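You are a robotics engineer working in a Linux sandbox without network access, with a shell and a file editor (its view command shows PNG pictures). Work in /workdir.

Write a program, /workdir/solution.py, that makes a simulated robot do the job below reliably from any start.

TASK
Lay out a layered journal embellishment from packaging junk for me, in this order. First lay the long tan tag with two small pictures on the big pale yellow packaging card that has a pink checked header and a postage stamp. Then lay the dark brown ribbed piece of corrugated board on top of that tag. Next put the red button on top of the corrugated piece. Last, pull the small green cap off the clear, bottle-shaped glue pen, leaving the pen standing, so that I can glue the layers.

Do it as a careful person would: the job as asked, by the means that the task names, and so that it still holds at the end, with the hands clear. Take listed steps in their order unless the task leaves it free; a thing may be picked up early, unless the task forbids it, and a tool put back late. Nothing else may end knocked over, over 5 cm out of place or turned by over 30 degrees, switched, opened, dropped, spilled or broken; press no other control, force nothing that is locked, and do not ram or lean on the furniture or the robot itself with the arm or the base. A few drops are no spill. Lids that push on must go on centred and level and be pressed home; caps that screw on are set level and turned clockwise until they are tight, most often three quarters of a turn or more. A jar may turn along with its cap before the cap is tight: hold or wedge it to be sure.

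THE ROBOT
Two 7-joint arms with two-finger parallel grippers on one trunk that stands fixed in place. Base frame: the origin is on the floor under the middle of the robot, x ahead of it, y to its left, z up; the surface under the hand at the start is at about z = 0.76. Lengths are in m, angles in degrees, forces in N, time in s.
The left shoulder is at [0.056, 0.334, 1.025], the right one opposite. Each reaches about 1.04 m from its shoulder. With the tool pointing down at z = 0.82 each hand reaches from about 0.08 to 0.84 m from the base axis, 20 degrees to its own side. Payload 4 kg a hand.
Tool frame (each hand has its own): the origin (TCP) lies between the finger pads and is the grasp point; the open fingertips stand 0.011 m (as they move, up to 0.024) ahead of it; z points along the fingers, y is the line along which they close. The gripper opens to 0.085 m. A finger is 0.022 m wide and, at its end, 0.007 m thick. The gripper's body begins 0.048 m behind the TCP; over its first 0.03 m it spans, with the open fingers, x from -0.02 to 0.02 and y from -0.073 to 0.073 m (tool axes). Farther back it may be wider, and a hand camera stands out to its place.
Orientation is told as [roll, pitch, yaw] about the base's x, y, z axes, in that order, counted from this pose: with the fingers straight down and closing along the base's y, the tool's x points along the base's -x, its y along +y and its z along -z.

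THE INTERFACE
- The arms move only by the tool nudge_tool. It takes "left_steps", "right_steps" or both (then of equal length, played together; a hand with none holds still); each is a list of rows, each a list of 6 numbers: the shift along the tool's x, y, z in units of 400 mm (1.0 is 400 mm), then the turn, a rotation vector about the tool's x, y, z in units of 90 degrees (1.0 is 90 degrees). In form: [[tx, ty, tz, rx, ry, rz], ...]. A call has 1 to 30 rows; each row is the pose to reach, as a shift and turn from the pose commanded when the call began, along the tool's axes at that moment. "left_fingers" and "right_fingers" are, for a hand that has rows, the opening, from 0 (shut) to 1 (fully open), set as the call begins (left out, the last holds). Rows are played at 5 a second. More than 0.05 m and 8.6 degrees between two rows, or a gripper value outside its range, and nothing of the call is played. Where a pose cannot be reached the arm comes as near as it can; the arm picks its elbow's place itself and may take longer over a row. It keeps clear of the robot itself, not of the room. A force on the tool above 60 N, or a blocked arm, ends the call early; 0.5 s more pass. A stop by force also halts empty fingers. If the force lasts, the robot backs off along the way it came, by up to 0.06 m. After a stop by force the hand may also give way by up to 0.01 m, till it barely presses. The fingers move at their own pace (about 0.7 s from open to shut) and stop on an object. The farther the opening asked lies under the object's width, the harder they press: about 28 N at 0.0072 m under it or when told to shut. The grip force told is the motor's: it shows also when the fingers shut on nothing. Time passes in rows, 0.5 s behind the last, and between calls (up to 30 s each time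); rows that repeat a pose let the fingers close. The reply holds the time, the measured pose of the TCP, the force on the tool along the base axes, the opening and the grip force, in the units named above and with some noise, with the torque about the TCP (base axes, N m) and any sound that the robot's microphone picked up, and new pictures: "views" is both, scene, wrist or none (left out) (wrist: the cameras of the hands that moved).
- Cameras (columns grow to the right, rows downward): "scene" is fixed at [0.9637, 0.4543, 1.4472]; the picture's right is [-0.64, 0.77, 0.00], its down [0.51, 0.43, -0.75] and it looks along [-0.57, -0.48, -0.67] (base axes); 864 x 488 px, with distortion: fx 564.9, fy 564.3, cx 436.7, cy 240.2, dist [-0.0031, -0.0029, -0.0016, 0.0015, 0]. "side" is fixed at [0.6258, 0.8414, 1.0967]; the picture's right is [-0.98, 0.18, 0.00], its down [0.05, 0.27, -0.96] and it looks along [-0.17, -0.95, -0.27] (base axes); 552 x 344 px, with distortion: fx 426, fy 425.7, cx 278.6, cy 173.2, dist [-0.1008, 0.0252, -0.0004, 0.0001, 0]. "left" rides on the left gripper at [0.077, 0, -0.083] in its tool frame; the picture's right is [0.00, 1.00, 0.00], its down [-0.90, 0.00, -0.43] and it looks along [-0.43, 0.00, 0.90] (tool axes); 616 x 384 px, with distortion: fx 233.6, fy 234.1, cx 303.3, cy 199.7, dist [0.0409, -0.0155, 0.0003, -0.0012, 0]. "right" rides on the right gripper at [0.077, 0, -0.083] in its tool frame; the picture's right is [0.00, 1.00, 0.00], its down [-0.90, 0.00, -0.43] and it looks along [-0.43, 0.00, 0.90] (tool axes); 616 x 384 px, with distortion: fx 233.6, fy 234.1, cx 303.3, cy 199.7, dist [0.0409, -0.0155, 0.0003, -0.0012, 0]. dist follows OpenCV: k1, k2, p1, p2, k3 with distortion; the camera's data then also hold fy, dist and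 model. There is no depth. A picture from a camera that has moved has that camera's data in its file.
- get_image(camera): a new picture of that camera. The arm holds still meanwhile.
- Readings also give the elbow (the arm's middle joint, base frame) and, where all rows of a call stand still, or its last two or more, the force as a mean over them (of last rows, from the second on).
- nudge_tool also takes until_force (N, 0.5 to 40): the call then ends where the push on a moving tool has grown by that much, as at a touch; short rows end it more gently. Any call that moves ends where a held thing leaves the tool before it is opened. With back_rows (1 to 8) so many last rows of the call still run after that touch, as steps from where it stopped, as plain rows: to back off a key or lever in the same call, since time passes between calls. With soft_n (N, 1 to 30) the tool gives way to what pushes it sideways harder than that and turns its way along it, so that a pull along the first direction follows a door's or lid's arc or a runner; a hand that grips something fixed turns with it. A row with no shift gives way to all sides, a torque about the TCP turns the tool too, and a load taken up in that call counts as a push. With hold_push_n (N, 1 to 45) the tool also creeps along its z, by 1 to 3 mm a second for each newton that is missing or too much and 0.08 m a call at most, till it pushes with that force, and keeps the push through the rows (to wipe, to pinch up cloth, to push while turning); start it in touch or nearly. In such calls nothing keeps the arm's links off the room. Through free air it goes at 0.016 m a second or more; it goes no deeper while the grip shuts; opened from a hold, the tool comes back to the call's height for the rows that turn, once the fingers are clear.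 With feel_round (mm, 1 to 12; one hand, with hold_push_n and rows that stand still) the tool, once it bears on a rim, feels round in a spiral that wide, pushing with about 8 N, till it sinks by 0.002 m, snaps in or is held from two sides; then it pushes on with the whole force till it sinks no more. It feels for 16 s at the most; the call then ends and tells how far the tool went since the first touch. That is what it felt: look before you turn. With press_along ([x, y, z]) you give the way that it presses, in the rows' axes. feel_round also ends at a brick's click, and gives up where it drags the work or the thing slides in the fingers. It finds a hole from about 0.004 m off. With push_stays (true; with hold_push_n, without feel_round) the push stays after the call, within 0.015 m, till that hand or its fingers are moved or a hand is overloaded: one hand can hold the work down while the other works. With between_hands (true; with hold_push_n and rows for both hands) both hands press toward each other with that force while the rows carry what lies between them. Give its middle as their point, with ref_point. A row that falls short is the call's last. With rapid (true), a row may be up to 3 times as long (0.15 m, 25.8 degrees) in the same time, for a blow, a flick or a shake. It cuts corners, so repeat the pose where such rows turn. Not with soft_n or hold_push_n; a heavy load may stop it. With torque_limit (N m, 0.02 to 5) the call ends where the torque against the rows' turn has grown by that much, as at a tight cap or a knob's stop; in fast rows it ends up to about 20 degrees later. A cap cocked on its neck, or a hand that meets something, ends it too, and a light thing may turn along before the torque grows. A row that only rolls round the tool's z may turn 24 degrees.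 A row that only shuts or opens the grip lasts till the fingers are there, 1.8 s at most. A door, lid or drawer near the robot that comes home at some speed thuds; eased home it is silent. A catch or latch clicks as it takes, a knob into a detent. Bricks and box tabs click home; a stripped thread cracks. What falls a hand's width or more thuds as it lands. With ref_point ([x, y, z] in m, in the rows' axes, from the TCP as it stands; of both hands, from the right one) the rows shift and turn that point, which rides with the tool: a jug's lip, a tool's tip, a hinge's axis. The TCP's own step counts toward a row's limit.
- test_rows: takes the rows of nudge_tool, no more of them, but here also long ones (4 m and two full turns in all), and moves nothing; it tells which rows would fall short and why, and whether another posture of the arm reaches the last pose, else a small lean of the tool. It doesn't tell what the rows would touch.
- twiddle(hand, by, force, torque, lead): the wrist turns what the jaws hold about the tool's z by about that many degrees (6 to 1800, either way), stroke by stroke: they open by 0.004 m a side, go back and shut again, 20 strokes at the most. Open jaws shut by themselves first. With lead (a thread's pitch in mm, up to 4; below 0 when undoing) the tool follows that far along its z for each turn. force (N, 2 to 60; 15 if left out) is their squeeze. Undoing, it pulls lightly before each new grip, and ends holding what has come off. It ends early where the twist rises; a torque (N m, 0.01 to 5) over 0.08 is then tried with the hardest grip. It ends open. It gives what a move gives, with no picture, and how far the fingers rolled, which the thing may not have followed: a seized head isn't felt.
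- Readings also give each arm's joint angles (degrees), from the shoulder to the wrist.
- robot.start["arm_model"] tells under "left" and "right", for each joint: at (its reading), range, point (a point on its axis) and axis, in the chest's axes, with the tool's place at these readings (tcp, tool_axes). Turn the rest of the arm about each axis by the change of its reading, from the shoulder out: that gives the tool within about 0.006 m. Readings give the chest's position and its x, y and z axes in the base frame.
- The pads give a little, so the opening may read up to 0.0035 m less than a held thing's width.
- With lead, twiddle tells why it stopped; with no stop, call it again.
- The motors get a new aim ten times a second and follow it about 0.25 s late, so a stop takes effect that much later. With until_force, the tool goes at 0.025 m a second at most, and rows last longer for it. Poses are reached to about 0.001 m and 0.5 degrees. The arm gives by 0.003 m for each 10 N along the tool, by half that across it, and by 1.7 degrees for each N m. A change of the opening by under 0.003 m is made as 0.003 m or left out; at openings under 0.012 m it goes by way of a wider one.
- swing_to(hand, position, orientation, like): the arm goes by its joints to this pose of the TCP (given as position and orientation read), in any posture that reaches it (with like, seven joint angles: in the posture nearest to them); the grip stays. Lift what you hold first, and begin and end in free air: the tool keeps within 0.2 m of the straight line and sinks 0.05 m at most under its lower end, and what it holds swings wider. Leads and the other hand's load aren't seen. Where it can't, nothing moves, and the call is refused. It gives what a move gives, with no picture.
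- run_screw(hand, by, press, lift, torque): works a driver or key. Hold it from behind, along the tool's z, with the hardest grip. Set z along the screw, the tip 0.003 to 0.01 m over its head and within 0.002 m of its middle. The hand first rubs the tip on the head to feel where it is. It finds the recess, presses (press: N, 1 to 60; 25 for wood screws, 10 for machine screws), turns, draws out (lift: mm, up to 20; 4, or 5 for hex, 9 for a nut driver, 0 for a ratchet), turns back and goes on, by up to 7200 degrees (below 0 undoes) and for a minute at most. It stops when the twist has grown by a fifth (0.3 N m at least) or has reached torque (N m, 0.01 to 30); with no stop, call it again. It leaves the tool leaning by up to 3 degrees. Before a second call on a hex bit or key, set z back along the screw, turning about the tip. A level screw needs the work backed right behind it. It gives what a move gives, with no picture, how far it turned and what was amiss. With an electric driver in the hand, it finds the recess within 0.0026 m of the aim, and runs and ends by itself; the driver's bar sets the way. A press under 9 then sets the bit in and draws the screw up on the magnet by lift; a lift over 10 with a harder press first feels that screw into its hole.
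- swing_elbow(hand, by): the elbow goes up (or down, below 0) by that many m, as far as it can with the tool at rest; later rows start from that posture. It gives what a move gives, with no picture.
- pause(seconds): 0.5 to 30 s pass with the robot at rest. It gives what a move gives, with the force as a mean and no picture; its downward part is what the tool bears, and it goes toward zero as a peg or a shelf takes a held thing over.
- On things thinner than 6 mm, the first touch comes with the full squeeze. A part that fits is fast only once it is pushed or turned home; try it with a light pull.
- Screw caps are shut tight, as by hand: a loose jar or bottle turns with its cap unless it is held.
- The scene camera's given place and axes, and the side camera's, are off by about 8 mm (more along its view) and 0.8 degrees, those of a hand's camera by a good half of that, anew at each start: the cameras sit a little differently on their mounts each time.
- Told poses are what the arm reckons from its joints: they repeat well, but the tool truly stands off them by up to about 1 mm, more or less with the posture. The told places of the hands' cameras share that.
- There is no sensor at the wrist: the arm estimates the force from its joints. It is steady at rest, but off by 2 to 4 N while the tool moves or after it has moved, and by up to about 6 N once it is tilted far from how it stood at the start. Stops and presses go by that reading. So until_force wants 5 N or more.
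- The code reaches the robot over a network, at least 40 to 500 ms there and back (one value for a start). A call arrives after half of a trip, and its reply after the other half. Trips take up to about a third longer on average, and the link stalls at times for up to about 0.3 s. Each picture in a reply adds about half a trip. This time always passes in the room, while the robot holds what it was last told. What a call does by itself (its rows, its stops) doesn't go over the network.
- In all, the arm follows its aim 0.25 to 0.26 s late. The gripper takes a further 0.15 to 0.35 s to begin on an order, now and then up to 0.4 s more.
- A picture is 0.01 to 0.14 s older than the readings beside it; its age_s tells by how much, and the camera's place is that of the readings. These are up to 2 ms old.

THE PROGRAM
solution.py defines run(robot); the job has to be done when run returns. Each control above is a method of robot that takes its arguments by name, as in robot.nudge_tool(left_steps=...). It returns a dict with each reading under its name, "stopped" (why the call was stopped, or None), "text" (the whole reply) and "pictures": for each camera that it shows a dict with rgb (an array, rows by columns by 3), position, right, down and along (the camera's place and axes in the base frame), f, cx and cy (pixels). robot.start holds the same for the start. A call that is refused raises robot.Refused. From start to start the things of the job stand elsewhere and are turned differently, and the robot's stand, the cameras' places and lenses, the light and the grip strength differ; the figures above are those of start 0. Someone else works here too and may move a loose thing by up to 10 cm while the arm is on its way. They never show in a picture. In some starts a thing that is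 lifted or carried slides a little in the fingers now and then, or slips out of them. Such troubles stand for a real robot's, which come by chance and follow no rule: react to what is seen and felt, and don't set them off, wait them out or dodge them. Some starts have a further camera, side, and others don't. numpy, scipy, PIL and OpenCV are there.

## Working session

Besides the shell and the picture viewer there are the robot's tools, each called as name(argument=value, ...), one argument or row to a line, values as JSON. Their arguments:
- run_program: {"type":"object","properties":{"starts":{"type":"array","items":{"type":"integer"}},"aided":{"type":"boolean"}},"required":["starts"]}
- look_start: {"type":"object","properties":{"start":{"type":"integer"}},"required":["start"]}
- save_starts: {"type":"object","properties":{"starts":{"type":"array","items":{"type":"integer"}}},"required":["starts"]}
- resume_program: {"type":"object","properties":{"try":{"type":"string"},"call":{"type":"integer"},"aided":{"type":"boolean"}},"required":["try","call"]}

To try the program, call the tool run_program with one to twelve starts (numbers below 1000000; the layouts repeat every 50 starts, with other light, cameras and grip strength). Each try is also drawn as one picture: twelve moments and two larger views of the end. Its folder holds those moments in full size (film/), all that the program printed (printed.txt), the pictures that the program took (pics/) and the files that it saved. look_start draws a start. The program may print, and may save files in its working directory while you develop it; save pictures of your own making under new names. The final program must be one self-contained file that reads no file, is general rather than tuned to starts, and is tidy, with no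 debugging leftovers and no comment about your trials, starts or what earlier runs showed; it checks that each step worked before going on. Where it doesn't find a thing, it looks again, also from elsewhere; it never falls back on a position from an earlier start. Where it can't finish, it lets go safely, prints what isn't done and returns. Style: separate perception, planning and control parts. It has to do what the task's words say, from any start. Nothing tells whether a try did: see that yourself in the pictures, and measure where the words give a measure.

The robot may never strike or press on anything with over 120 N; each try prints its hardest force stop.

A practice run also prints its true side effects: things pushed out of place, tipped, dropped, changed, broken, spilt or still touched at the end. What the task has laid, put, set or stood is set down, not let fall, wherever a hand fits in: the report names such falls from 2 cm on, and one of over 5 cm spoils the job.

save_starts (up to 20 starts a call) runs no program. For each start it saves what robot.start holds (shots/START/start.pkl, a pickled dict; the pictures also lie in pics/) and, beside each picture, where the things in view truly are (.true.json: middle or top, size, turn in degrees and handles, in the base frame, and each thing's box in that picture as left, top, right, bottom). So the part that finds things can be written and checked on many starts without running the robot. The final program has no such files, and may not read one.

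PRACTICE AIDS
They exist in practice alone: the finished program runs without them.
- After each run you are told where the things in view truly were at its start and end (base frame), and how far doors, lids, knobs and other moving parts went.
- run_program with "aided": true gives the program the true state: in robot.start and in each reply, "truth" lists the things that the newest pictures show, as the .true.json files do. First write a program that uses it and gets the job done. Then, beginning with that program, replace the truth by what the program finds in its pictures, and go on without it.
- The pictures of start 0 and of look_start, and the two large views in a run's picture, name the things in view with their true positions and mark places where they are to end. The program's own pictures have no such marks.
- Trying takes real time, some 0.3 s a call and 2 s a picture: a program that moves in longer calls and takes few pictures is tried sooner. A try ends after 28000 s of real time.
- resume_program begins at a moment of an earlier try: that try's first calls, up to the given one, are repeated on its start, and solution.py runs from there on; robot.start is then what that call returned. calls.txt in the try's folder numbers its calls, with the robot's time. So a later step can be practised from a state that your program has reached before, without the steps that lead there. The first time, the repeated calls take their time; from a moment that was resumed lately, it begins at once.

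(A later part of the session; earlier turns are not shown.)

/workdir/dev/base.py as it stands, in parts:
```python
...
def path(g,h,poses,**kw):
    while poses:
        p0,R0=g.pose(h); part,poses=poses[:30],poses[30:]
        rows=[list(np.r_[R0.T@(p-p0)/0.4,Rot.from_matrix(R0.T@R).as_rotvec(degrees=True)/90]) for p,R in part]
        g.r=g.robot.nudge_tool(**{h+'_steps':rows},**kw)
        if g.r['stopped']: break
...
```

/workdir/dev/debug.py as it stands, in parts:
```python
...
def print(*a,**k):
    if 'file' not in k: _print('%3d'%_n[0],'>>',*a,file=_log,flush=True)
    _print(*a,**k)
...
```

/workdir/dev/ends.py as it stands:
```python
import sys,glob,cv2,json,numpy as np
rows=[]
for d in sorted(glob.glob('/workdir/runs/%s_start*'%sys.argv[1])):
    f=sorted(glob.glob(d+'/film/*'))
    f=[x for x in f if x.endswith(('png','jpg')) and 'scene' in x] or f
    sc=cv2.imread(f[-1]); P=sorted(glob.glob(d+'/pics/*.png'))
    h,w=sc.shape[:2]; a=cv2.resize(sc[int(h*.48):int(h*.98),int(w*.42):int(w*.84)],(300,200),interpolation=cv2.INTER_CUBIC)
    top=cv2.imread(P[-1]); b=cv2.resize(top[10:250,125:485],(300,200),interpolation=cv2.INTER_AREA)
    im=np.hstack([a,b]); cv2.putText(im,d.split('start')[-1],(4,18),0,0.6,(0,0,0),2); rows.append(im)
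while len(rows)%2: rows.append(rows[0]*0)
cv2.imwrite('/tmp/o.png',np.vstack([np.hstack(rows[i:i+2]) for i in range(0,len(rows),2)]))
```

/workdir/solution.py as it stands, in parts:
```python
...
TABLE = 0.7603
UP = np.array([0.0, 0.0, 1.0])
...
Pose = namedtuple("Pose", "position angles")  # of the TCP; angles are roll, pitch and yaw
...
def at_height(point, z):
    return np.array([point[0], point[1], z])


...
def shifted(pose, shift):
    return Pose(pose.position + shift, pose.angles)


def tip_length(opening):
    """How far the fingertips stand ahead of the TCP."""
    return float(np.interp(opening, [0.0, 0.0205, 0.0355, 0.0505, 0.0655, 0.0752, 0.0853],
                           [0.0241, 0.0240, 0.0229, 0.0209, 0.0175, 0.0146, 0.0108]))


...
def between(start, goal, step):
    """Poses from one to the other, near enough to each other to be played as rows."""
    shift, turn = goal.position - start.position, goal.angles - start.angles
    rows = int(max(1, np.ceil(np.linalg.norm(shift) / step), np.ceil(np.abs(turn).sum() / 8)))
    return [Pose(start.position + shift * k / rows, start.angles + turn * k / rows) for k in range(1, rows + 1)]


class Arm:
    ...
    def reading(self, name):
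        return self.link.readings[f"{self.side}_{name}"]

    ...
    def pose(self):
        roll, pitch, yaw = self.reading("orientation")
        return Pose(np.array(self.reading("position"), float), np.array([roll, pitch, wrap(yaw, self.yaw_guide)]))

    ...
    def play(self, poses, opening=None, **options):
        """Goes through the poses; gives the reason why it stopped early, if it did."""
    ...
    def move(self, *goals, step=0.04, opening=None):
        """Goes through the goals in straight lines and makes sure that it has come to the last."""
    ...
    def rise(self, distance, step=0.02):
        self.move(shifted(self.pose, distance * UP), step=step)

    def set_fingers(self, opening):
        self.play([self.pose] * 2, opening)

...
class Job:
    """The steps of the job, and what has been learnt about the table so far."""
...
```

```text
truly, at the start (base frame, m): finished kraft tag middle [0.434, -0.27, 0.761], turned -91.0 degrees; cream hang card with a checked header middle [0.727, 0.095, 0.762], turned -85.0 degrees; piece of inked corrugated board middle [0.575, -0.133, 0.761], turned 37.0 degrees; red button middle [0.531, 0.032, 0.761], turned -70.0 degrees; glue pen middle [0.786, -0.018, 0.818], turned -116.0 degrees; blue button middle [0.515, 0.22, 0.761], turned -90.0 degrees; blue side tab of the game carton middle [0.716, 0.219, 0.772], turned to -0.0 degrees (shut -5.0, open 150.0); cap of the glue pen middle [0.785, -0.019, 0.871], turned -116.0 degrees; barcode flap of the game carton middle [0.689, 0.302, 0.772], turned to -0.0 degrees (shut -5.0, open 150.0); plain white card middle [0.753, 0.108, 0.76], turned -97.0 degrees; stapler arm middle [0.73, -0.078, 0.774], turned to -0.0 degrees (shut 0.0, open 7.0); strip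 of white gauze middle [0.645, -0.33, 0.761], its own corners [[0.623, -0.26, 0.761], [0.631, -0.405, 0.76], [0.667, -0.402, 0.76], [0.657, -0.256, 0.762]], 96% lying open; staple magazine middle [0.727, -0.1, 0.774], turned to -0.0 degrees (shut 0.0, open 4.0)
truly, at the end (base frame, m): finished kraft tag middle [0.721, 0.08, 0.763], turned 17.0 degrees; cream hang card with a checked header middle [0.727, 0.095, 0.762], turned -85.0 degrees; piece of inked corrugated board middle [0.711, 0.074, 0.764], turned 117.0 degrees; red button middle [0.71, 0.081, 0.767], turned -61.0 degrees; glue pen middle [0.786, -0.018, 0.818], turned -116.0 degrees; short white slip of paper middle [0.6, -0.5, 0.76], its own corners [[0.591, -0.489, 0.76], [0.608, -0.511, 0.76], [0.612, -0.508, 0.76], [0.612, -0.508, 0.76]], 100% lying open; blue button middle [0.515, 0.22, 0.761], turned -90.0 degrees; strip of white gauze middle [0.645, -0.33, 0.761], its own corners [[0.623, -0.26, 0.761], [0.631, -0.405, 0.76], [0.667, -0.402, 0.76], [0.657, -0.256, 0.762]], 96% lying open; barcode flap of the game carton middle [0.689, 0.302, 0.771], turned to -0.7 degrees (shut -5.0, open 150.0); blank manila tag middle [0.71, 0.5, 0.76], turned -84.0 degrees; long white offcut middle [0.724, 0.386, 0.76], turned -89.0 degrees; punch lever middle [0.805, -0.42, 0.81], turned to -0.0 degrees (shut 0.0, open 22.0); blue side tab of the game carton middle [0.716, 0.219, 0.771], turned to -0.3 degrees (shut -5.0, open 150.0)
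truly, parts that move: blue side tab of the game carton turns from -5 (shut) to 150 (open) degrees: -0 at the start, -0.3 to -0 on the way, -0.3 at the end; barcode flap of the game carton turns from -5 (shut) to 150 (open) degrees: -0 at the start, -0.7 to -0 on the way, -0.7 at the end; stapler arm turns from 0 (shut) to 7 (open) degrees: -0 at the start, -0 to -0 on the way, -0 at the end; staple magazine turns from 0 (shut) to 4 (open) degrees: -0 at the start, -0 to -0 on the way, -0 at the end; punch lever turns from 0 (shut) to 22 (open) degrees: -0 at the start, -0 to -0 on the way, -0 at the end; narrow dust flap of the white box turns from 155 (shut) to 0 (open) degrees: -0 at the start, -0 to -0 on the way, -0 at the end
Done: looking over the table.
Done: laying the tag on the card.
Done: laying the corrugated piece on the tag.
Trouble: the left hand fell short: stopped in row 7 (left hand): the held thing left the tool; the commanded pose is now the measured one.
Trouble: the left hand fell short: stopped in row 6 (left hand): the held thing left the tool; the commanded pose is now the measured one.
Trouble: the fingers did not get hold of the red button.
Done: putting the red button on the piece.
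Done: pulling the cap off the glue pen.
Done: setting the cap down.
Done: checking the layers and clearing the hands.

start 312: the program ran to its end; ended at 367 s after 175 calls; force stops 0; side effects: none; picture: runs/060_start312/film.png
truly, at the start (base frame, m): finished kraft tag middle [0.437, -0.211, 0.761], turned -158.0 degrees; cream hang card with a checked header middle [0.727, 0.095, 0.762], turned -85.0 degrees; piece of inked corrugated board middle [0.487, 0.063, 0.761], turned -51.0 degrees; red button middle [0.528, 0.183, 0.761], turned -91.0 degrees; glue pen middle [0.786, -0.018, 0.818], turned -116.0 degrees; strip of white gauze middle [0.645, -0.33, 0.761], its own corners [[0.623, -0.26, 0.761], [0.631, -0.405, 0.76], [0.667, -0.403, 0.76], [0.657, -0.256, 0.762]], 96% lying open; blue button middle [0.515, 0.22, 0.761], turned -90.0 degrees; rose-gold stapler middle [0.729, -0.111, 0.774], turned 13.0 degrees; staple magazine middle [0.727, -0.1, 0.774], turned to -0.0 degrees (shut 0.0, open 4.0); strip of peeled liner middle [0.75, -0.23, 0.76], turned -90.0 degrees; stapler arm middle [0.73, -0.078, 0.774], turned to -0.0 degrees (shut 0.0, open 7.0); short white slip of paper middle [0.6, -0.5, 0.76], its own corners [[0.591, -0.489, 0.76], [0.607, -0.511, 0.76], [0.612, -0.508, 0.76], [0.612, -0.508, 0.76]], 100% lying open; cap of the glue pen middle [0.785, -0.019, 0.871], turned -116.0 degrees; brown kraft card middle [0.76, -0.089, 0.76], turned -56.0 degrees; barcode flap of the game carton middle [0.689, 0.302, 0.772], turned to -0.0 degrees (shut -5.0, open 150.0); punch lever middle [0.805, -0.42, 0.81], turned to -0.0 degrees (shut 0.0, open 22.0)
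truly, at the end (base frame, m): finished kraft tag middle [0.71, 0.096, 0.762], turned -174.0 degrees; cream hang card with a checked header middle [0.727, 0.095, 0.762], turned -85.0 degrees; piece of inked corrugated board middle [0.717, 0.101, 0.764], turned -72.0 degrees; red button middle [0.714, 0.092, 0.767], turned -27.0 degrees; glue pen middle [0.787, -0.018, 0.818], turned -116.0 degrees; short white slip of paper middle [0.6, -0.5, 0.76], its own corners [[0.591, -0.489, 0.76], [0.607, -0.511, 0.76], [0.612, -0.508, 0.76], [0.612, -0.508, 0.76]], 100% lying open; blue button middle [0.515, 0.22, 0.761], turned -90.0 degrees; strip of white gauze middle [0.645, -0.33, 0.761], its own corners [[0.623, -0.26, 0.761], [0.631, -0.405, 0.76], [0.667, -0.403, 0.76], [0.657, -0.256, 0.762]], 96% lying open; barcode flap of the game carton middle [0.689, 0.302, 0.771], turned to -0.6 degrees (shut -5.0, open 150.0); blank manila tag middle [0.71, 0.5, 0.76], turned -84.0 degrees; long white offcut middle [0.724, 0.386, 0.76], turned -89.0 degrees; punch lever middle [0.805, -0.42, 0.81], turned to -0.0 degrees (shut 0.0, open 22.0); blue side tab of the game carton middle [0.717, 0.219, 0.771], turned to -0.3 degrees (shut -5.0, open 150.0)
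truly, parts that move: staple magazine turns from 0 (shut) to 4 (open) degrees: -0 at the start, -0 to -0 on the way, -0 at the end; stapler arm turns from 0 (shut) to 7 (open) degrees: -0 at the start, -0 to -0 on the way, -0 at the end; barcode flap of the game carton turns from -5 (shut) to 150 (open) degrees: -0 at the start, -0.6 to -0 on the way, -0.6 at the end; punch lever turns from 0 (shut) to 22 (open) degrees: -0 at the start, -0 to -0 on the way, -0 at the end; blue side tab of the game carton turns from -5 (shut) to 150 (open) degrees: -0 at the start, -0.3 to -0 on the way, -0.3 at the end; narrow dust flap of the white box turns from 155 (shut) to 0 (open) degrees: -0 at the start, -0 to -0 on the way, -0 at the end
Done: looking over the table.
Done: laying the tag on the card.
Done: laying the corrugated piece on the tag.
Done: putting the red button on the piece.
Done: pulling the cap off the glue pen.
Done: setting the cap down.
Done: checking the layers and clearing the hands.

start 317: the program ran to its end; ended at 402 s after 197 calls; force stops 0; side effects: none; picture: runs/060_start317/film.png
truly, at the start (base frame, m): finished kraft tag middle [0.389, -0.351, 0.761], turned -75.0 degrees; cream hang card with a checked header middle [0.727, 0.145, 0.762], turned -85.0 degrees; piece of inked corrugated board middle [0.583, -0.066, 0.761], turned -11.0 degrees; red button middle [0.401, 0.172, 0.761], turned 39.0 degrees; glue pen middle [0.786, 0.032, 0.818], turned -116.0 degrees; strip of white gauze middle [0.645, -0.28, 0.761], its own corners [[0.623, -0.21, 0.761], [0.631, -0.355, 0.76], [0.667, -0.353, 0.76], [0.657, -0.206, 0.762]], 96% lying open; short white slip of paper middle [0.6, -0.45, 0.76], its own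 corners [[0.591, -0.439, 0.76], [0.607, -0.461, 0.76], [0.612, -0.458, 0.76], [0.612, -0.458, 0.76]], 100% lying open; blue button middle [0.515, 0.27, 0.761], turned -90.0 degrees; strip of peeled liner middle [0.75, -0.18, 0.76], turned -90.0 degrees; cap of the glue pen middle [0.785, 0.031, 0.871], turned -116.0 degrees; punch lever middle [0.805, -0.37, 0.81], turned to -0.0 degrees (shut 0.0, open 22.0); one-hole punch middle [0.79, -0.37, 0.78], turned -90.0 degrees; rose-gold stapler middle [0.729, -0.061, 0.774], turned 13.0 degrees; staple magazine middle [0.727, -0.05, 0.774], turned to -0.0 degrees (shut 0.0, open 4.0); stapler arm middle [0.73, -0.028, 0.774], turned to -0.0 degrees (shut 0.0, open 7.0)
truly, at the end (base frame, m): finished kraft tag middle [0.717, 0.142, 0.763], turned 7.0 degrees; cream hang card with a checked header middle [0.728, 0.146, 0.762], turned -85.0 degrees; piece of inked corrugated board middle [0.711, 0.138, 0.764], turned 109.0 degrees; red button middle [0.712, 0.145, 0.767], turned 72.0 degrees; glue pen middle [0.786, 0.032, 0.818], turned -116.0 degrees; short white slip of paper middle [0.6, -0.45, 0.76], its own corners [[0.591, -0.439, 0.76], [0.607, -0.461, 0.76], [0.612, -0.458, 0.76], [0.612, -0.458, 0.76]], 100% lying open; blue button middle [0.515, 0.27, 0.761], turned -90.0 degrees; strip of white gauze middle [0.645, -0.28, 0.761], its own corners [[0.623, -0.21, 0.761], [0.631, -0.355, 0.76], [0.667, -0.353, 0.76], [0.657, -0.206, 0.762]], 96% lying open; barcode flap of the game carton middle [0.689, 0.352, 0.771], turned to -0.6 degrees (shut -5.0, open 150.0); long white offcut middle [0.724, 0.436, 0.76], turned -89.0 degrees; blank manila tag middle [0.71, 0.55, 0.76], turned -84.0 degrees; blue side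 tab of the game carton middle [0.717, 0.269, 0.771], turned to -0.2 degrees (shut -5.0, open 150.0)
truly, parts that move: punch lever turns from 0 (shut) to 22 (open) degrees: -0 at the start, -0 to -0 on the way, -0 at the end; staple magazine turns from 0 (shut) to 4 (open) degrees: -0 at the start, -0 to -0 on the way, -0 at the end; stapler arm turns from 0 (shut) to 7 (open) degrees: -0 at the start, -0 to -0 on the way, -0 at the end; barcode flap of the game carton turns from -5 (shut) to 150 (open) degrees: -0 at the start, -0.6 to -0 on the way, -0.6 at the end; blue side tab of the game carton turns from -5 (shut) to 150 (open) degrees: -0 at the start, -0.2 to -0 on the way, -0.2 at the end; narrow dust flap of the white box turns from 155 (shut) to 0 (open) degrees: -0 at the start, -0 to -0 on the way, -0 at the end
Done: looking over the table.
Done: laying the tag on the card.
Done: laying the corrugated piece on the tag.
Done: putting the red button on the piece.
Done: pulling the cap off the glue pen.
Done: setting the cap down.
Done: checking the layers and clearing the hands.

start 323: the program ran to its end; ended at 429 s after 189 calls; force stops 0; side effects: none; picture: runs/060_start323/film.png
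truly, at the start (base frame, m): finished kraft tag middle [0.571, -0.045, 0.761], turned -101.0 degrees; cream hang card with a checked header middle [0.727, 0.145, 0.762], turned -85.0 degrees; piece of inked corrugated board middle [0.587, 0.279, 0.761], turned 109.0 degrees; red button middle [0.49, 0.034, 0.761], turned -177.0 degrees; glue pen middle [0.786, 0.032, 0.818], turned -116.0 degrees; blue button middle [0.515, 0.27, 0.761], turned -90.0 degrees; barcode flap of the game carton middle [0.689, 0.352, 0.772], turned to -0.0 degrees (shut -5.0, open 150.0); blue side tab of the game carton middle [0.717, 0.269, 0.772], turned to -0.0 degrees (shut -5.0, open 150.0); strip of white gauze middle [0.645, -0.28, 0.761], its own corners [[0.623, -0.21, 0.761], [0.631, -0.355, 0.76], [0.667, -0.353, 0.76], [0.657, -0.206, 0.762]], 96% lying open; long white offcut middle [0.724, 0.436, 0.76], turned -89.0 degrees; plain white card middle [0.753, 0.157, 0.76], turned -97.0 degrees
truly, at the end (base frame, m): finished kraft tag middle [0.717, 0.143, 0.763], turned 8.0 degrees; cream hang card with a checked header middle [0.728, 0.146, 0.762], turned -85.0 degrees; piece of inked corrugated board middle [0.709, 0.138, 0.764], turned 109.0 degrees; red button middle [0.711, 0.143, 0.767], turned -132.0 degrees; glue pen middle [0.786, 0.031, 0.818], turned -116.0 degrees; short white slip of paper middle [0.6, -0.45, 0.76], its own corners [[0.591, -0.439, 0.76], [0.607, -0.461, 0.76], [0.612, -0.458, 0.76], [0.612, -0.458, 0.76]], 100% lying open; blue button middle [0.515, 0.27, 0.761], turned -90.0 degrees; strip of white gauze middle [0.645, -0.28, 0.761], its own corners [[0.623, -0.21, 0.761], [0.631, -0.355, 0.76], [0.667, -0.353, 0.76], [0.657, -0.206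, 0.762]], 96% lying open; barcode flap of the game carton middle [0.689, 0.352, 0.771], turned to -0.6 degrees (shut -5.0, open 150.0); long white offcut middle [0.724, 0.436, 0.76], turned -89.0 degrees; blank manila tag middle [0.71, 0.55, 0.76], turned -84.0 degrees; blue side tab of the game carton middle [0.717, 0.269, 0.771], turned to -0.3 degrees (shut -5.0, open 150.0)
truly, parts that move: barcode flap of the game carton turns from -5 (shut) to 150 (open) degrees: -0 at the start, -0.6 to -0 on the way, -0.6 at the end; blue side tab of the game carton turns from -5 (shut) to 150 (open) degrees: -0 at the start, -0.3 to -0 on the way, -0.3 at the end; punch lever turns from 0 (shut) to 22 (open) degrees: -0 at the start, -0 to -0 on the way, -0 at the end; staple magazine turns from 0 (shut) to 4 (open) degrees: -0 at the start, -0 to -0 on the way, -0 at the end; stapler arm turns from 0 (shut) to 7 (open) degrees: -0 at the start, -0 to -0 on the way, -0 at the end; narrow dust flap of the white box turns from 155 (shut) to 0 (open) degrees: -0 at the start, -0 to -0 on the way, -0 at the end
Done: looking over the table.
Done: laying the tag on the card.
Done: laying the corrugated piece on the tag.
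Done: putting the red button on the piece.
Done: pulling the cap off the glue pen.
Done: setting the cap down.
Done: checking the layers and clearing the hands.

start 328: the program ran to its end; ended at 422 s after 175 calls; force stops 0; side effects: none; picture: runs/060_start328/film.png
truly, at the start (base frame, m): finished kraft tag middle [0.565, -0.134, 0.761], turned -46.0 degrees; cream hang card with a checked header middle [0.727, 0.095, 0.762], turned -85.0 degrees; piece of inked corrugated board middle [0.399, 0.211, 0.761], turned -171.0 degrees; red button middle [0.45, 0.163, 0.761], turned 38.0 degrees; glue pen middle [0.786, -0.018, 0.818], turned -116.0 degrees; blue button middle [0.515, 0.22, 0.761], turned -90.0 degrees; strip of white gauze middle [0.645, -0.33, 0.761], its own corners [[0.623, -0.26, 0.761], [0.631, -0.405, 0.76], [0.667, -0.403, 0.76], [0.657, -0.256, 0.762]], 96% lying open; barcode flap of the game carton middle [0.689, 0.302, 0.772], turned to -0.0 degrees (shut -5.0, open 150.0); rose-gold stapler middle [0.729, -0.111, 0.774], turned 13.0 degrees; staple magazine middle [0.727, -0.1, 0.774], turned to -0.0 degrees (shut 0.0, open 4.0); blue side tab of the game carton middle [0.717, 0.219, 0.772], turned to -0.0 degrees (shut -5.0, open 150.0); stapler arm middle [0.73, -0.078, 0.774], turned to -0.0 degrees (shut 0.0, open 7.0); cap of the glue pen middle [0.785, -0.019, 0.871], turned -116.0 degrees; strip of peeled liner middle [0.75, -0.23, 0.76], turned -90.0 degrees; brown kraft card middle [0.76, -0.089, 0.76], turned -56.0 degrees; long white offcut middle [0.724, 0.386, 0.76], turned -89.0 degrees
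truly, at the end (base frame, m): finished kraft tag middle [0.733, 0.096, 0.764], turned 7.0 degrees; cream hang card with a checked header middle [0.727, 0.095, 0.762], turned -85.0 degrees; piece of inked corrugated board middle [0.73, 0.102, 0.764], turned -71.0 degrees; red button middle [0.728, 0.095, 0.767], turned 69.0 degrees; glue pen middle [0.786, -0.018, 0.818], turned -116.0 degrees; short white slip of paper middle [0.6, -0.5, 0.76], its own corners [[0.591, -0.489, 0.76], [0.607, -0.511, 0.76], [0.612, -0.508, 0.76], [0.612, -0.508, 0.76]], 100% lying open; blue button middle [0.515, 0.22, 0.761], turned -90.0 degrees; barcode flap of the game carton middle [0.689, 0.302, 0.771], turned to -0.7 degrees (shut -5.0, open 150.0); blank manila tag middle [0.71, 0.5, 0.76], turned -84.0 degrees; long white offcut middle [0.724, 0.386, 0.76], turned -89.0 degrees; punch lever middle [0.805, -0.42, 0.81], turned to -0.0 degrees (shut 0.0, open 22.0); blue side tab of the game carton middle [0.717, 0.219, 0.771], turned to -0.3 degrees (shut -5.0, open 150.0)
truly, parts that move: barcode flap of the game carton turns from -5 (shut) to 150 (open) degrees: -0 at the start, -0.7 to -0 on the way, -0.7 at the end; staple magazine turns from 0 (shut) to 4 (open) degrees: -0 at the start, -0 to -0 on the way, -0 at the end; blue side tab of the game carton turns from -5 (shut) to 150 (open) degrees: -0 at the start, -0.3 to -0 on the way, -0.3 at the end; stapler arm turns from 0 (shut) to 7 (open) degrees: -0 at the start, -0 to -0 on the way, -0 at the end; punch lever turns from 0 (shut) to 22 (open) degrees: -0 at the start, -0 to -0 on the way, -0 at the end; narrow dust flap of the white box turns from 155 (shut) to 0 (open) degrees: -0 at the start, -0 to -0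 on the way, -0 at the end
Done: looking over the table.
Done: laying the tag on the card.
Done: laying the corrugated piece on the tag.
Done: putting the red button on the piece.
Done: pulling the cap off the glue pen.
Done: setting the cap down.
Done: checking the layers and clearing the hands.

start 334: the program ran to its end; ended at 364 s after 177 calls; force stops 0; side effects: none; picture: runs/060_start334/film.png
truly, at the start (base frame, m): finished kraft tag middle [0.49, -0.133, 0.761], turned 169.0 degrees; cream hang card with a checked header middle [0.727, 0.145, 0.762], turned -85.0 degrees; piece of inked corrugated board middle [0.521, 0.205, 0.761], turned 10.0 degrees; red button middle [0.384, -0.056, 0.761], turned 25.0 degrees; glue pen middle [0.786, 0.032, 0.818], turned -116.0 degrees; blue button middle [0.515, 0.27, 0.761], turned -90.0 degrees; strip of white gauze middle [0.645, -0.28, 0.761], its own corners [[0.623, -0.21, 0.761], [0.631, -0.355, 0.76], [0.667, -0.353, 0.76], [0.657, -0.206, 0.762]], 96% lying open; rose-gold stapler middle [0.729, -0.061, 0.774], turned 13.0 degrees; staple magazine middle [0.727, -0.05, 0.774], turned to -0.0 degrees (shut 0.0, open 4.0); barcode flap of the game carton middle [0.689, 0.352, 0.772], turned to -0.0 degrees (shut -5.0, open 150.0); blue side tab of the game carton middle [0.717, 0.269, 0.772], turned to -0.0 degrees (shut -5.0, open 150.0); stapler arm middle [0.73, -0.028, 0.774], turned to -0.0 degrees (shut 0.0, open 7.0); strip of peeled liner middle [0.75, -0.18, 0.76], turned -90.0 degrees; cap of the glue pen middle [0.785, 0.031, 0.871], turned -116.0 degrees; brown kraft card middle [0.76, -0.039, 0.76], turned -56.0 degrees; plain white card middle [0.753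, 0.157, 0.76], turned -97.0 degrees
truly, at the end (base frame, m): finished kraft tag middle [0.714, 0.146, 0.763], turned -174.0 degrees; cream hang card with a checked header middle [0.728, 0.146, 0.762], turned -85.0 degrees; piece of inked corrugated board middle [0.72, 0.151, 0.764], turned -72.0 degrees; red button middle [0.718, 0.145, 0.767], turned 81.0 degrees; glue pen middle [0.784, 0.03, 0.818], turned -118.0 degrees; short white slip of paper middle [0.6, -0.45, 0.76], its own corners [[0.591, -0.439, 0.76], [0.607, -0.461, 0.76], [0.612, -0.458, 0.76], [0.612, -0.458, 0.76]], 100% lying open; blue button middle [0.515, 0.27, 0.761], turned -90.0 degrees; barcode flap of the game carton middle [0.689, 0.352, 0.771], turned to -0.6 degrees (shut -5.0, open 150.0); long white offcut middle [0.724, 0.436, 0.76], turned -89.0 degrees; blank manila tag middle [0.71, 0.55, 0.76], turned -84.0 degrees; blue side tab of the game carton middle [0.717, 0.269, 0.771], turned to -0.3 degrees (shut -5.0, open 150.0)
truly, parts that move: staple magazine turns from 0 (shut) to 4 (open) degrees: -0 at the start, -0 to -0 on the way, -0 at the end; barcode flap of the game carton turns from -5 (shut) to 150 (open) degrees: -0 at the start, -0.6 to -0 on the way, -0.6 at the end; blue side tab of the game carton turns from -5 (shut) to 150 (open) degrees: -0 at the start, -0.3 to -0 on the way, -0.3 at the end; stapler arm turns from 0 (shut) to 7 (open) degrees: -0 at the start, -0 to -0 on the way, -0 at the end; punch lever turns from 0 (shut) to 22 (open) degrees: -0 at the start, -0 to -0 on the way, -0 at the end
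Done: looking over the table.
Done: laying the tag on the card.
Done: laying the corrugated piece on the tag.
Done: putting the red button on the piece.
Done: pulling the cap off the glue pen.
Done: setting the cap down.
Done: checking the layers and clearing the hands.

start 338: the program ran to its end; ended at 441 s after 205 calls; force stops 0; side effects: none; picture: runs/060_start338/film.png
truly, at the start (base frame, m): finished kraft tag middle [0.472, -0.293, 0.761], turned -140.0 degrees; cream hang card with a checked header middle [0.677, 0.195, 0.762], turned -85.0 degrees; piece of inked corrugated board middle [0.337, 0.128, 0.761], turned 0.0 degrees; red button middle [0.494, -0.073, 0.761], turned -13.0 degrees; glue pen middle [0.736, 0.082, 0.818], turned -116.0 degrees; strip of white gauze middle [0.595, -0.23, 0.761], its own corners [[0.573, -0.16, 0.761], [0.581, -0.305, 0.76], [0.617, -0.303, 0.76], [0.607, -0.156, 0.762]], 96% lying open; short white slip of paper middle [0.55, -0.4, 0.76], its own corners [[0.541, -0.389, 0.76], [0.557, -0.411, 0.76], [0.562, -0.408, 0.76], [0.562, -0.408, 0.76]], 100% lying open; strip of peeled liner middle [0.7, -0.13, 0.76], turned -90.0 degrees; punch lever middle [0.755, -0.32, 0.81], turned to -0.0 degrees (shut 0.0, open 22.0); one-hole punch middle [0.74, -0.32, 0.78], turned -90.0 degrees; rose-gold stapler middle [0.679, -0.011, 0.774], turned 13.0 degrees; staple magazine middle [0.677, 0.0, 0.774], turned to -0.0 degrees (shut 0.0, open 4.0); stapler arm middle [0.68, 0.022, 0.774], turned to -0.0 degrees (shut 0.0, open 7.0); blue button middle [0.465, 0.32, 0.761], turned -90.0 degrees; art brush middle [0.78, -0.235, 0.765], turned 0.0 degrees; cap of the glue pen middle [0.735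, 0.081, 0.871], turned -116.0 degrees
truly, at the end (base frame, m): finished kraft tag middle [0.681, 0.196, 0.764], turned 6.0 degrees; cream hang card with a checked header middle [0.677, 0.195, 0.762], turned -85.0 degrees; piece of inked corrugated board middle [0.67, 0.19, 0.764], turned 107.0 degrees; red button middle [0.672, 0.194, 0.767], turned 32.0 degrees; glue pen middle [0.736, 0.082, 0.818], turned -116.0 degrees; blue button middle [0.465, 0.32, 0.761], turned -90.0 degrees; short white slip of paper middle [0.55, -0.4, 0.76], its own corners [[0.541, -0.389, 0.76], [0.557, -0.411, 0.76], [0.562, -0.408, 0.76], [0.562, -0.408, 0.76]], 100% lying open; barcode flap of the game carton middle [0.639, 0.402, 0.771], turned to -0.6 degrees (shut -5.0, open 150.0); long white offcut middle [0.674, 0.486, 0.76], turned -89.0 degrees; blue side tab of the game carton middle [0.666, 0.319, 0.771], turned to -0.3 degrees (shut -5.0, open 150.0); strip of white gauze middle [0.595, -0.23, 0.761], its own corners [[0.573, -0.16, 0.761], [0.581, -0.305, 0.76], [0.617, -0.303, 0.76], [0.607, -0.156, 0.762]], 96% lying open; blank manila tag middle [0.66, 0.6, 0.76], turned -84.0 degrees; punch lever middle [0.755, -0.32, 0.81], turned to -0.0 degrees (shut 0.0, open 22.0); one-hole punch middle [0.74, -0.32, 0.78], turned -90.0 degrees; flattened game carton middle [0.774, 0.388, 0.77], turned -90.0 degrees; plain white card middle [0.703, 0.207, 0.76], turned -97.0 degrees
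truly, parts that move: punch lever turns from 0 (shut) to 22 (open) degrees: -0 at the start, -0 to -0 on the way, -0 at the end; staple magazine turns from 0 (shut) to 4 (open) degrees: -0 at the start, -0 to -0 on the way, -0 at the end; stapler arm turns from 0 (shut) to 7 (open) degrees: -0 at the start, -0 to -0 on the way, -0 at the end; blue side tab of the game carton turns from -5 (shut) to 150 (open) degrees: -0 at the start, -0.3 to -0 on the way, -0.3 at the end; barcode flap of the game carton turns from -5 (shut) to 150 (open) degrees: -0 at the start, -0.6 to -0 on the way, -0.6 at the end; narrow dust flap of the white box turns from 155 (shut) to 0 (open) degrees: -0 at the start, -0 to -0 on the way, -0 at the end
Done: looking over the table.
Done: laying the tag on the card.
Trouble: the corrugated piece is no longer where it was.
Done: laying the corrugated piece on the tag.
Trouble: the left hand fell short: stopped in row 7 (left hand): the held thing left the tool; the commanded pose is now the measured one.
Done: putting the red button on the piece.
Done: pulling the cap off the glue pen.
Done: setting the cap down.
Done: checking the layers and clearing the hands.

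start 341: the program ran to its end; ended at 394 s after 191 calls; force stops 0; side effects: none; picture: runs/060_start341/film.png
truly, at the start (base frame, m): finished kraft tag middle [0.545, -0.122, 0.761], turned -151.0 degrees; cream hang card with a checked header middle [0.777, 0.095, 0.762], turned -85.0 degrees; piece of inked corrugated board middle [0.519, 0.119, 0.761], turned -154.0 degrees; red button middle [0.615, 0.133, 0.761], turned 79.0 degrees; glue pen middle [0.836, -0.018, 0.818], turned -116.0 degrees; blue button middle [0.565, 0.22, 0.761], turned -90.0 degrees; barcode flap of the game carton middle [0.739, 0.302, 0.772], turned to -0.0 degrees (shut -5.0, open 150.0); blue side tab of the game carton middle [0.767, 0.219, 0.772], turned to -0.0 degrees (shut -5.0, open 150.0)
truly, at the end (base frame, m): finished kraft tag middle [0.778, 0.1, 0.764], turned 5.0 degrees; cream hang card with a checked header middle [0.777, 0.096, 0.762], turned -85.0 degrees; piece of inked corrugated board middle [0.775, 0.11, 0.764], turned -75.0 degrees; red button middle [0.772, 0.104, 0.767], turned 105.0 degrees; glue pen middle [0.836, -0.018, 0.818], turned -116.0 degrees; short white slip of paper middle [0.65, -0.5, 0.76], its own corners [[0.641, -0.489, 0.76], [0.657, -0.511, 0.76], [0.662, -0.508, 0.76], [0.662, -0.508, 0.76]], 100% lying open; blue button middle [0.565, 0.22, 0.761], turned -90.0 degrees; barcode flap of the game carton middle [0.739, 0.302, 0.771], turned to -0.6 degrees (shut -5.0, open 150.0); blank manila tag middle [0.76, 0.5, 0.76], turned -84.0 degrees; long white offcut middle [0.774, 0.386, 0.76], turned -89.0 degrees
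truly, parts that move: barcode flap of the game carton turns from -5 (shut) to 150 (open) degrees: -0 at the start, -0.6 to -0 on the way, -0.6 at the end; blue side tab of the game carton turns from -5 (shut) to 150 (open) degrees: -0 at the start, -0.3 to -0 on the way, -0.3 at the end; staple magazine turns from 0 (shut) to 4 (open) degrees: -0 at the start, -0 to -0 on the way, -0 at the end; stapler arm turns from 0 (shut) to 7 (open) degrees: -0 at the start, -0 to -0 on the way, -0 at the end; punch lever turns from 0 (shut) to 22 (open) degrees: -0 at the start, -0 to -0 on the way, -0 at the end; narrow dust flap of the white box turns from 155 (shut) to 0 (open) degrees: -0 at the start, -0 to -0 on the way, -0 at the end
Done: looking over the table.
Trouble: the tag is no longer where it was.
Done: laying the tag on the card.
Trouble: the left hand was stopped: stopped in row 4 (left hand): the held thing left the tool; the commanded pose is now the measured one.
Done: laying the corrugated piece on the tag.
Done: putting the red button on the piece.
Done: pulling the cap off the glue pen.
Done: setting the cap down.
Done: checking the layers and clearing the hands.

start 349: the program ran to its end; ended at 450 s after 182 calls; force stops 0; side effects: none; picture: runs/060_start349/film.png
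truly, at the start (base frame, m): finished kraft tag middle [0.539, 0.113, 0.761], turned 162.0 degrees; cream hang card with a checked header middle [0.777, 0.145, 0.762], turned -85.0 degrees; piece of inked corrugated board middle [0.544, 0.22, 0.761], turned 94.0 degrees; red button middle [0.615, -0.018, 0.761], turned -13.0 degrees; glue pen middle [0.836, 0.032, 0.818], turned -116.0 degrees; blue button middle [0.565, 0.27, 0.761], turned -90.0 degrees; rose-gold stapler middle [0.779, -0.061, 0.774], turned 13.0 degrees; staple magazine middle [0.777, -0.05, 0.774], turned to -0.0 degrees (shut 0.0, open 4.0); stapler arm middle [0.78, -0.028, 0.774], turned to -0.0 degrees (shut 0.0, open 7.0); cap of the glue pen middle [0.835, 0.031, 0.871], turned -116.0 degrees; strip of white gauze middle [0.695, -0.28, 0.761], its own corners [[0.673, -0.21, 0.761], [0.681, -0.355, 0.76], [0.717, -0.353, 0.76], [0.707, -0.207, 0.762]], 96% lying open; brown kraft card middle [0.81, -0.039, 0.76], turned -56.0 degrees; strip of peeled liner middle [0.8, -0.18, 0.76], turned -90.0 degrees; barcode flap of the game carton middle [0.739, 0.352, 0.772], turned to -0.0 degrees (shut -5.0, open 150.0); blue side tab of the game carton middle [0.767, 0.269, 0.772], turned to -0.0 degrees (shut -5.0, open 150.0); aged tan card middle [0.839, 0.035, 0.761], turned -135.0 degrees
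truly, at the end (base frame, m): finished kraft tag middle [0.765, 0.143, 0.762], turned -173.0 degrees; cream hang card with a checked header middle [0.778, 0.146, 0.762], turned -85.0 degrees; piece of inked corrugated board middle [0.767, 0.137, 0.764], turned 109.0 degrees; red button middle [0.767, 0.14, 0.767], turned 25.0 degrees; glue pen middle [0.837, 0.032, 0.818], turned -116.0 degrees; blue button middle [0.565, 0.27, 0.761], turned -90.0 degrees; short white slip of paper middle [0.65, -0.45, 0.76], its own corners [[0.641, -0.439, 0.76], [0.657, -0.461, 0.76], [0.662, -0.458, 0.76], [0.662, -0.458, 0.76]], 100% lying open; strip of white gauze middle [0.695, -0.28, 0.761], its own corners [[0.673, -0.21, 0.761], [0.681, -0.355, 0.76], [0.717, -0.353, 0.76], [0.707, -0.207, 0.762]], 96% lying open; barcode flap of the game carton middle [0.739, 0.352, 0.771], turned to -0.7 degrees (shut -5.0, open 150.0); long white offcut middle [0.774, 0.436, 0.76], turned -89.0 degrees; blank manila tag middle [0.76, 0.55, 0.76], turned -84.0 degrees
truly, parts that move: staple magazine turns from 0 (shut) to 4 (open) degrees: -0 at the start, -0 to -0 on the way, -0 at the end; stapler arm turns from 0 (shut) to 7 (open) degrees: -0 at the start, -0 to -0 on the way, -0 at the end; barcode flap of the game carton turns from -5 (shut) to 150 (open) degrees: -0 at the start, -0.7 to -0 on the way, -0.7 at the end; blue side tab of the game carton turns from -5 (shut) to 150 (open) degrees: -0 at the start, -0.3 to -0 on the way, -0.3 at the end; punch lever turns from 0 (shut) to 22 (open) degrees: -0 at the start, -0 to -0 on the way, -0 at the end; narrow dust flap of the white box turns from 155 (shut) to 0 (open) degrees: -0 at the start, -0 to -0 on the way, -0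 at the end
Done: looking over the table.
Done: laying the tag on the card.
Done: laying the corrugated piece on the tag.
Done: putting the red button on the piece.
Done: pulling the cap off the glue pen.
Done: setting the cap down.
Done: checking the layers and clearing the hands.
```

```bash
cd /workdir; python3 dev/ends.py 060; cp /tmp/o.png /tmp/o1.png; ls runs/060_start246/pics/*.png | xargs -n1 basename | sed 's/.png//' | tr '\n' ' '; echo; ls runs/060_start309/pics/*.png | xargs -n1 basename | sed 's/.png//' | tr '\n' ' '
```

```text
000_left 000_right 000_scene 000_side 005_right 007_right 010_right 013_right 019_left 021_left 024_left 027_left 030_left 032_left 035_left 038_left 040_left 043_left 049_right 059_right 061_right 070_right 073_right 081_right 083_right 092_right 105_left 107_left 119_left 120_left 125_right 130_left 132_left 145_left 148_left 150_left 165_left 167_left 171_right 173_right 176_right 190_right 194_left 196_left 211_left 213_left 215_left 227_left 229_left 231_left 244_left 246_left 248_left 260_left 262_left 264_left 278_left 280_left 282_left 284_left 290_right 291_left 294_right 295_left 297_right 298_left 305_right 315_right 319_left 321_left 323_left 324_left 325_left 326_left 
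000_left 000_right 000_scene 000_side 005_right 007_right 010_right 012_right 018_left 020_left 023_left 026_left 029_left 031_left 034_left 037_left 042_right 044_right 047_right 056_right 070_left 073_left 085_left 086_left 091_right 096_left 098_left 114_left 117_left 121_right 126_left 128_left 142_right 147_left 149_left 164_left 166_left 168_left 179_left 181_left 184_left 198_left 200_left 202_left 204_left 210_right 211_left 214_right 215_left 217_right 218_left 225_right 236_right 241_left 243_left 245_left 246_left 247_left 248_left 
```

View /tmp/o1.png

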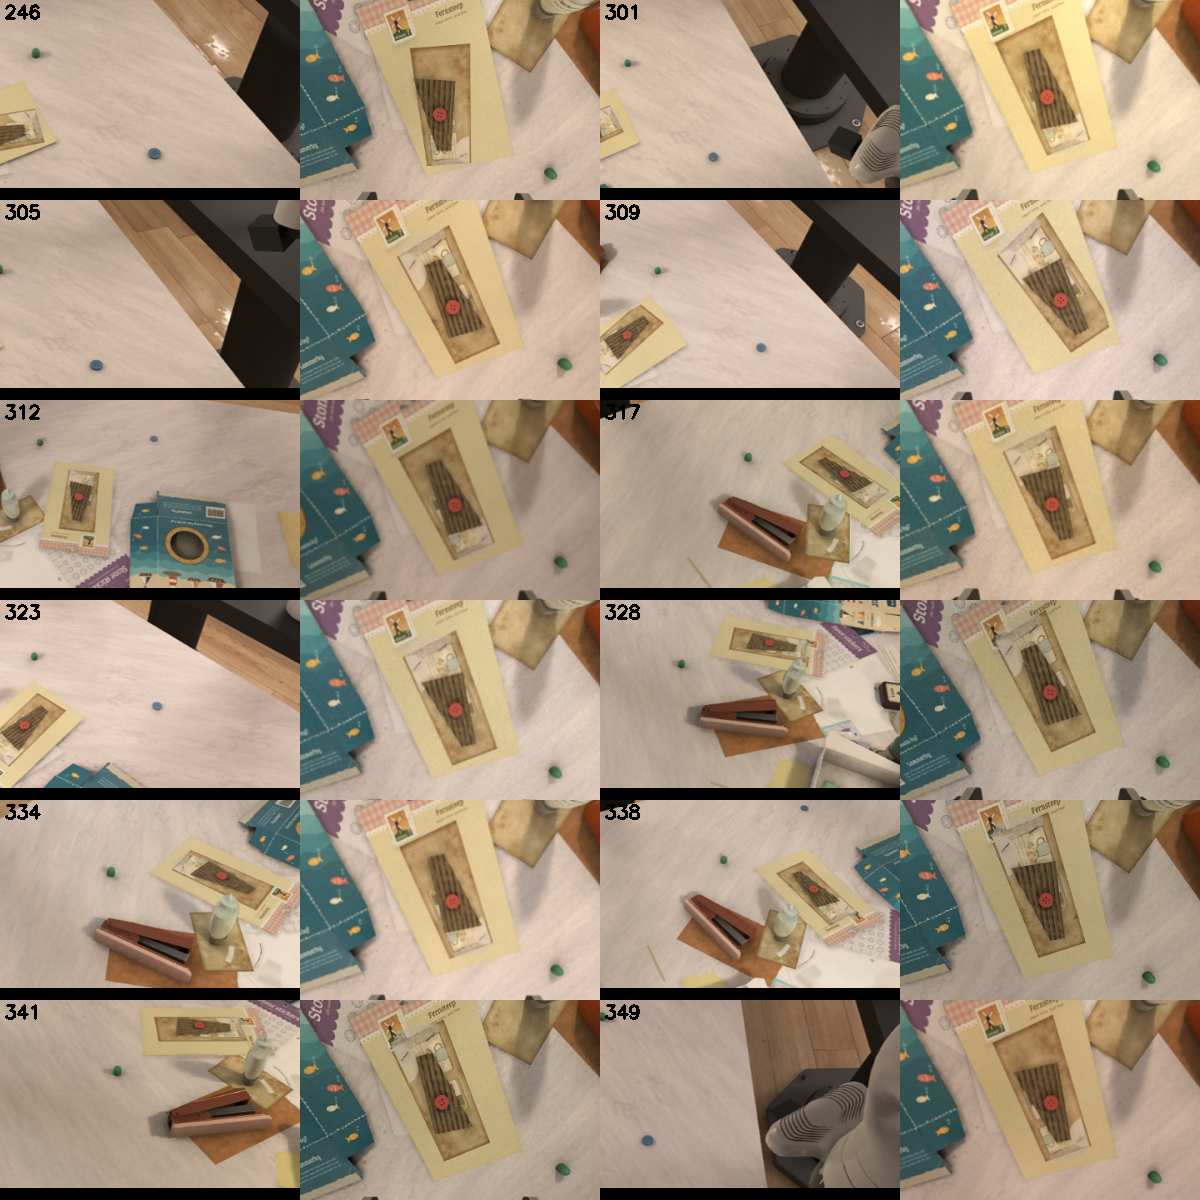

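```bash
cd /workdir; python3 - <<'E'
import cv2,numpy as np,json
L=[('246',['119_left','165_left','215_left','231_left','248_left','264_left','278_left']),('309',['085_left','114_left','168_left','184_left','198_left'])]
ims=[]
for s,names in L:
  for n in names:
    im=cv2.imread('runs/060_start%s/pics/%s.png'%(s,n))[20:300,110:500]
    im=cv2.resize(im,(312,224),interpolation=cv2.INTER_AREA)
    cv2.putText(im,s+' '+n,(4,18),0,0.6,(0,0,255),2); ims.append(im)
cv2.imwrite('/tmp/o.png',np.vstack([np.hstack(ims[i:i+4]) for i in range(0,12,4)]))
E
```

```text
(no output)
```

View /tmp/o.png

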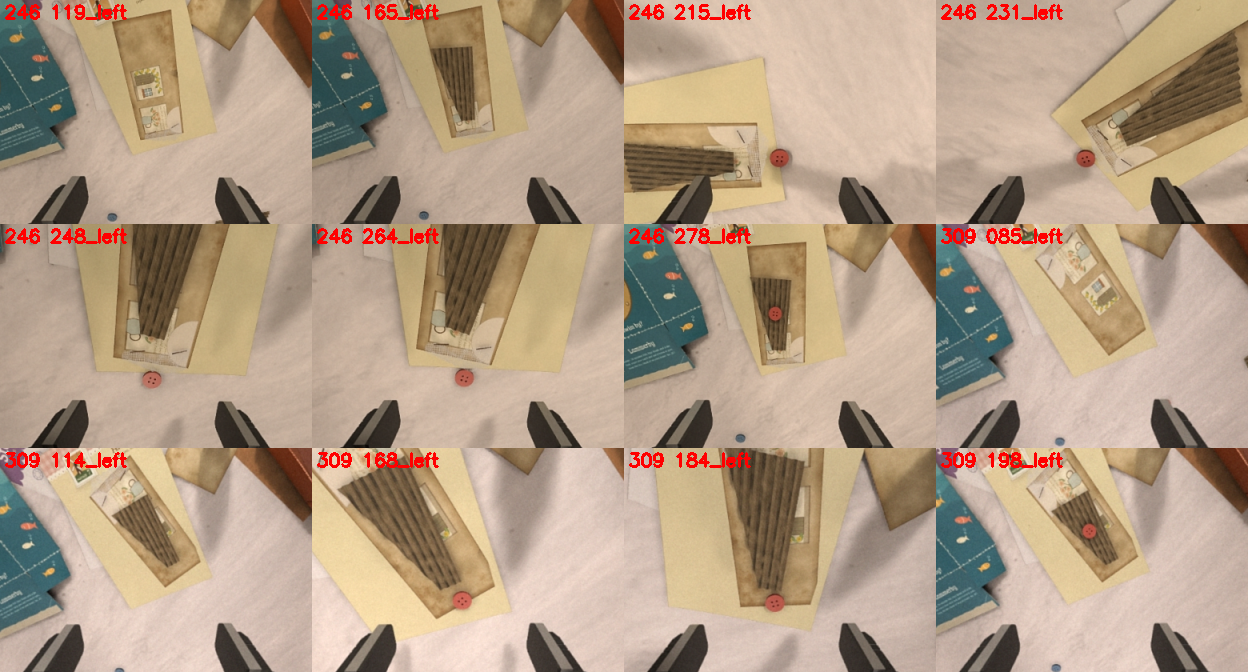

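```bash
cd /workdir; python3 - <<'E'
import glob,os
L=[l.split() for l in open('runs/060_start246/calls.txt')]
g=[l[0] for l in L if l[-1]=='get_image']
P=[os.path.basename(p)[:-4] for p in sorted(glob.glob('runs/060_start246/pics/*.png'))][4:]
print([(p,c) for p,c in zip(P,g) if 194<=int(p[:3])<=280])
print(';'.join('%s %s %s'%(l[0],l[1],l[-1][0]) for l in L[183:236]))
E
grep -n -A8 "^def beyond\|^def tips_pose\|^def lies_on" solution.py; grep -n -A3 "^CARD = \|^TAG = " solution.py
```

```text
[('194_left', '161'), ('196_left', '163'), ('211_left', '176'), ('213_left', '178'), ('215_left', '180'), ('227_left', '191'), ('229_left', '193'), ('231_left', '195'), ('244_left', '206'), ('246_left', '208'), ('248_left', '210'), ('260_left', '221'), ('262_left', '223'), ('264_left', '225'), ('278_left', '238'), ('280_left', '240')]
184 426.1 n;185 427.0 n;186 428.7 n;187 431.5 n;188 433.7 n;189 436.6 s;190 441.2 n;191 441.4 g;192 444.3 n;193 444.5 g;194 448.6 n;195 448.8 g;196 450.9 n;197 452.6 n;198 454.5 n;199 456.0 n;200 457.6 n;201 459.3 n;202 462.2 n;203 465.2 n;204 473.2 s;205 477.9 n;206 478.3 g;207 480.5 n;208 480.7 g;209 484.1 n;210 484.3 g;211 487.2 n;212 488.9 n;213 490.9 n;214 492.4 n;215 493.3 n;216 494.8 n;217 497.3 n;218 499.4 n;219 505.2 s;220 509.6 n;221 509.9 g;222 511.9 n;223 512.1 g;224 514.9 n;225 515.1 g;226 517.1 n;227 518.9 n;228 521.2 n;229 522.1 n;230 524.3 n;231 525.8 n;232 527.5 n;233 528.5 n;234 530.3 n;235 531.8 n;236 533.3 n
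321:def beyond(shape, place, points):
322-    """How far points lie outside a flat thing's outline; below zero inside it."""
323-    corners = place.carry(shape.outline)[:, :2]
324-    sides = np.roll(corners, -1, axis=0) - corners
325-    normals = sides[:, ::-1] * (1, -1) / np.linalg.norm(sides, axis=1, keepdims=True)
326-    return np.sum((points[..., None, :2] - corners) * normals, axis=-1).max(axis=-1)
327-
328-
329-def stencils(shape, angle, cell):
--
592:def tips_pose(side, target, yaw, opening):
593-    return downward_pose(side, target, yaw, UP * tip_length(opening))
594-
595-
596-def look_pose(side, target, yaw, height):
597-    """Has the target in the part of the picture that the fingers leave free, from a camera that high over it."""
598-    return downward_pose(side, at_height(target, TABLE), yaw, CAMERA_ON_TOOL + height * np.array([-0.14, 0, 1]))
599-
600-
--
863:def lies_on(shape, middle, support, factor=1.0):
864-    return bool(np.all(np.abs(support.local(middle)) < factor * np.array(LEEWAYS[shape.name])))
865-
866-
867-# ---- The pen: the right hand holds its body from one side and the left hand takes the cap from above the other. ----
868-
869-# The fingertips' corner away from the camera, in the tool frame.
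870-HEEL = np.array([-FINGER_WIDTH / 2, 0, tip_length(PINCHES[CAP.name].opening)])
871-
286:TAG = Shape("tag", box(-TAG_HALF_LENGTH, TAG_HALF_LENGTH, -TAG_HALF_WIDTH, TAG_HALF_WIDTH),
287-            [box(-0.02, 0.016, -0.023, 0.012), box(0.026, 0.07, -0.023, 0.012), box(0.036, 0.07, 0.012, 0.029)],
288-            0.001, is_tan, 0.35, 0.45, range(0, 360, 6))
289:CARD = Shape("card", box(-CARD_HALF_LENGTH, CARD_HALF_LENGTH, -CARD_HALF_WIDTH, CARD_HALF_WIDTH), [],
290-             0.002, is_yellow, 0.4, 0.45, range(-90, 90, 4))
291-PIECE = Shape("corrugated piece", np.array([(-0.041, -0.0237), (0.0495, -0.009), (0.052, 0.0088), (-0.034, 0.0228)]),
292-              [], 0.0025, is_brown, 0.6, 0.6, range(0, 360, 8))
```

```bash
cd /workdir; cat src/[a-z]_*.py > solution.py; cat >> solution.py <<'E'


def run(robot):
    job = Job(robot); arm = job.left
    arm.yaw_guide = arm.reading("orientation")[2]
    def show(name, pic=False):
        s = job.link.readings
        print(name, "tips %.1f" % (1000 * (arm.pose.position[2] - tip_length(arm.opening) - TABLE)), [s.get(k) for k in ("left_position", "left_orientation", "left_grip_width", "left_gripper_force", "left_wrist_force")], (s.get("stopped") or "")[:50])
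        if pic:
            for t in robot.get_image(camera="left").get("truth", []):
                if "hang card" in t["name"] or "red b" in t["name"]: print("   ", t["name"][:10], t["centre"], t["tilt"], t["foot_top_z"])
    show("touched", True)
    arm.move(shifted(arm.pose, (tip_length(0.016) - tip_length(0.034) - 0.0007) * UP)); show("moved")
    arm.set_fingers(0.009); show("shut", True)
    arm.set_fingers(0.034); arm.rise(0.008)
    low = Pose(at_height(arm.pose.position, TABLE + tip_length(arm.opening) - 0.005), arm.pose.angles)
    for _ in range(2):
        arm.play(between(arm.pose, low, 0.002), until_force=5); show("felt")
    show("felt", True)
E
python3 -m py_compile solution.py
```

```text
(no output)
```

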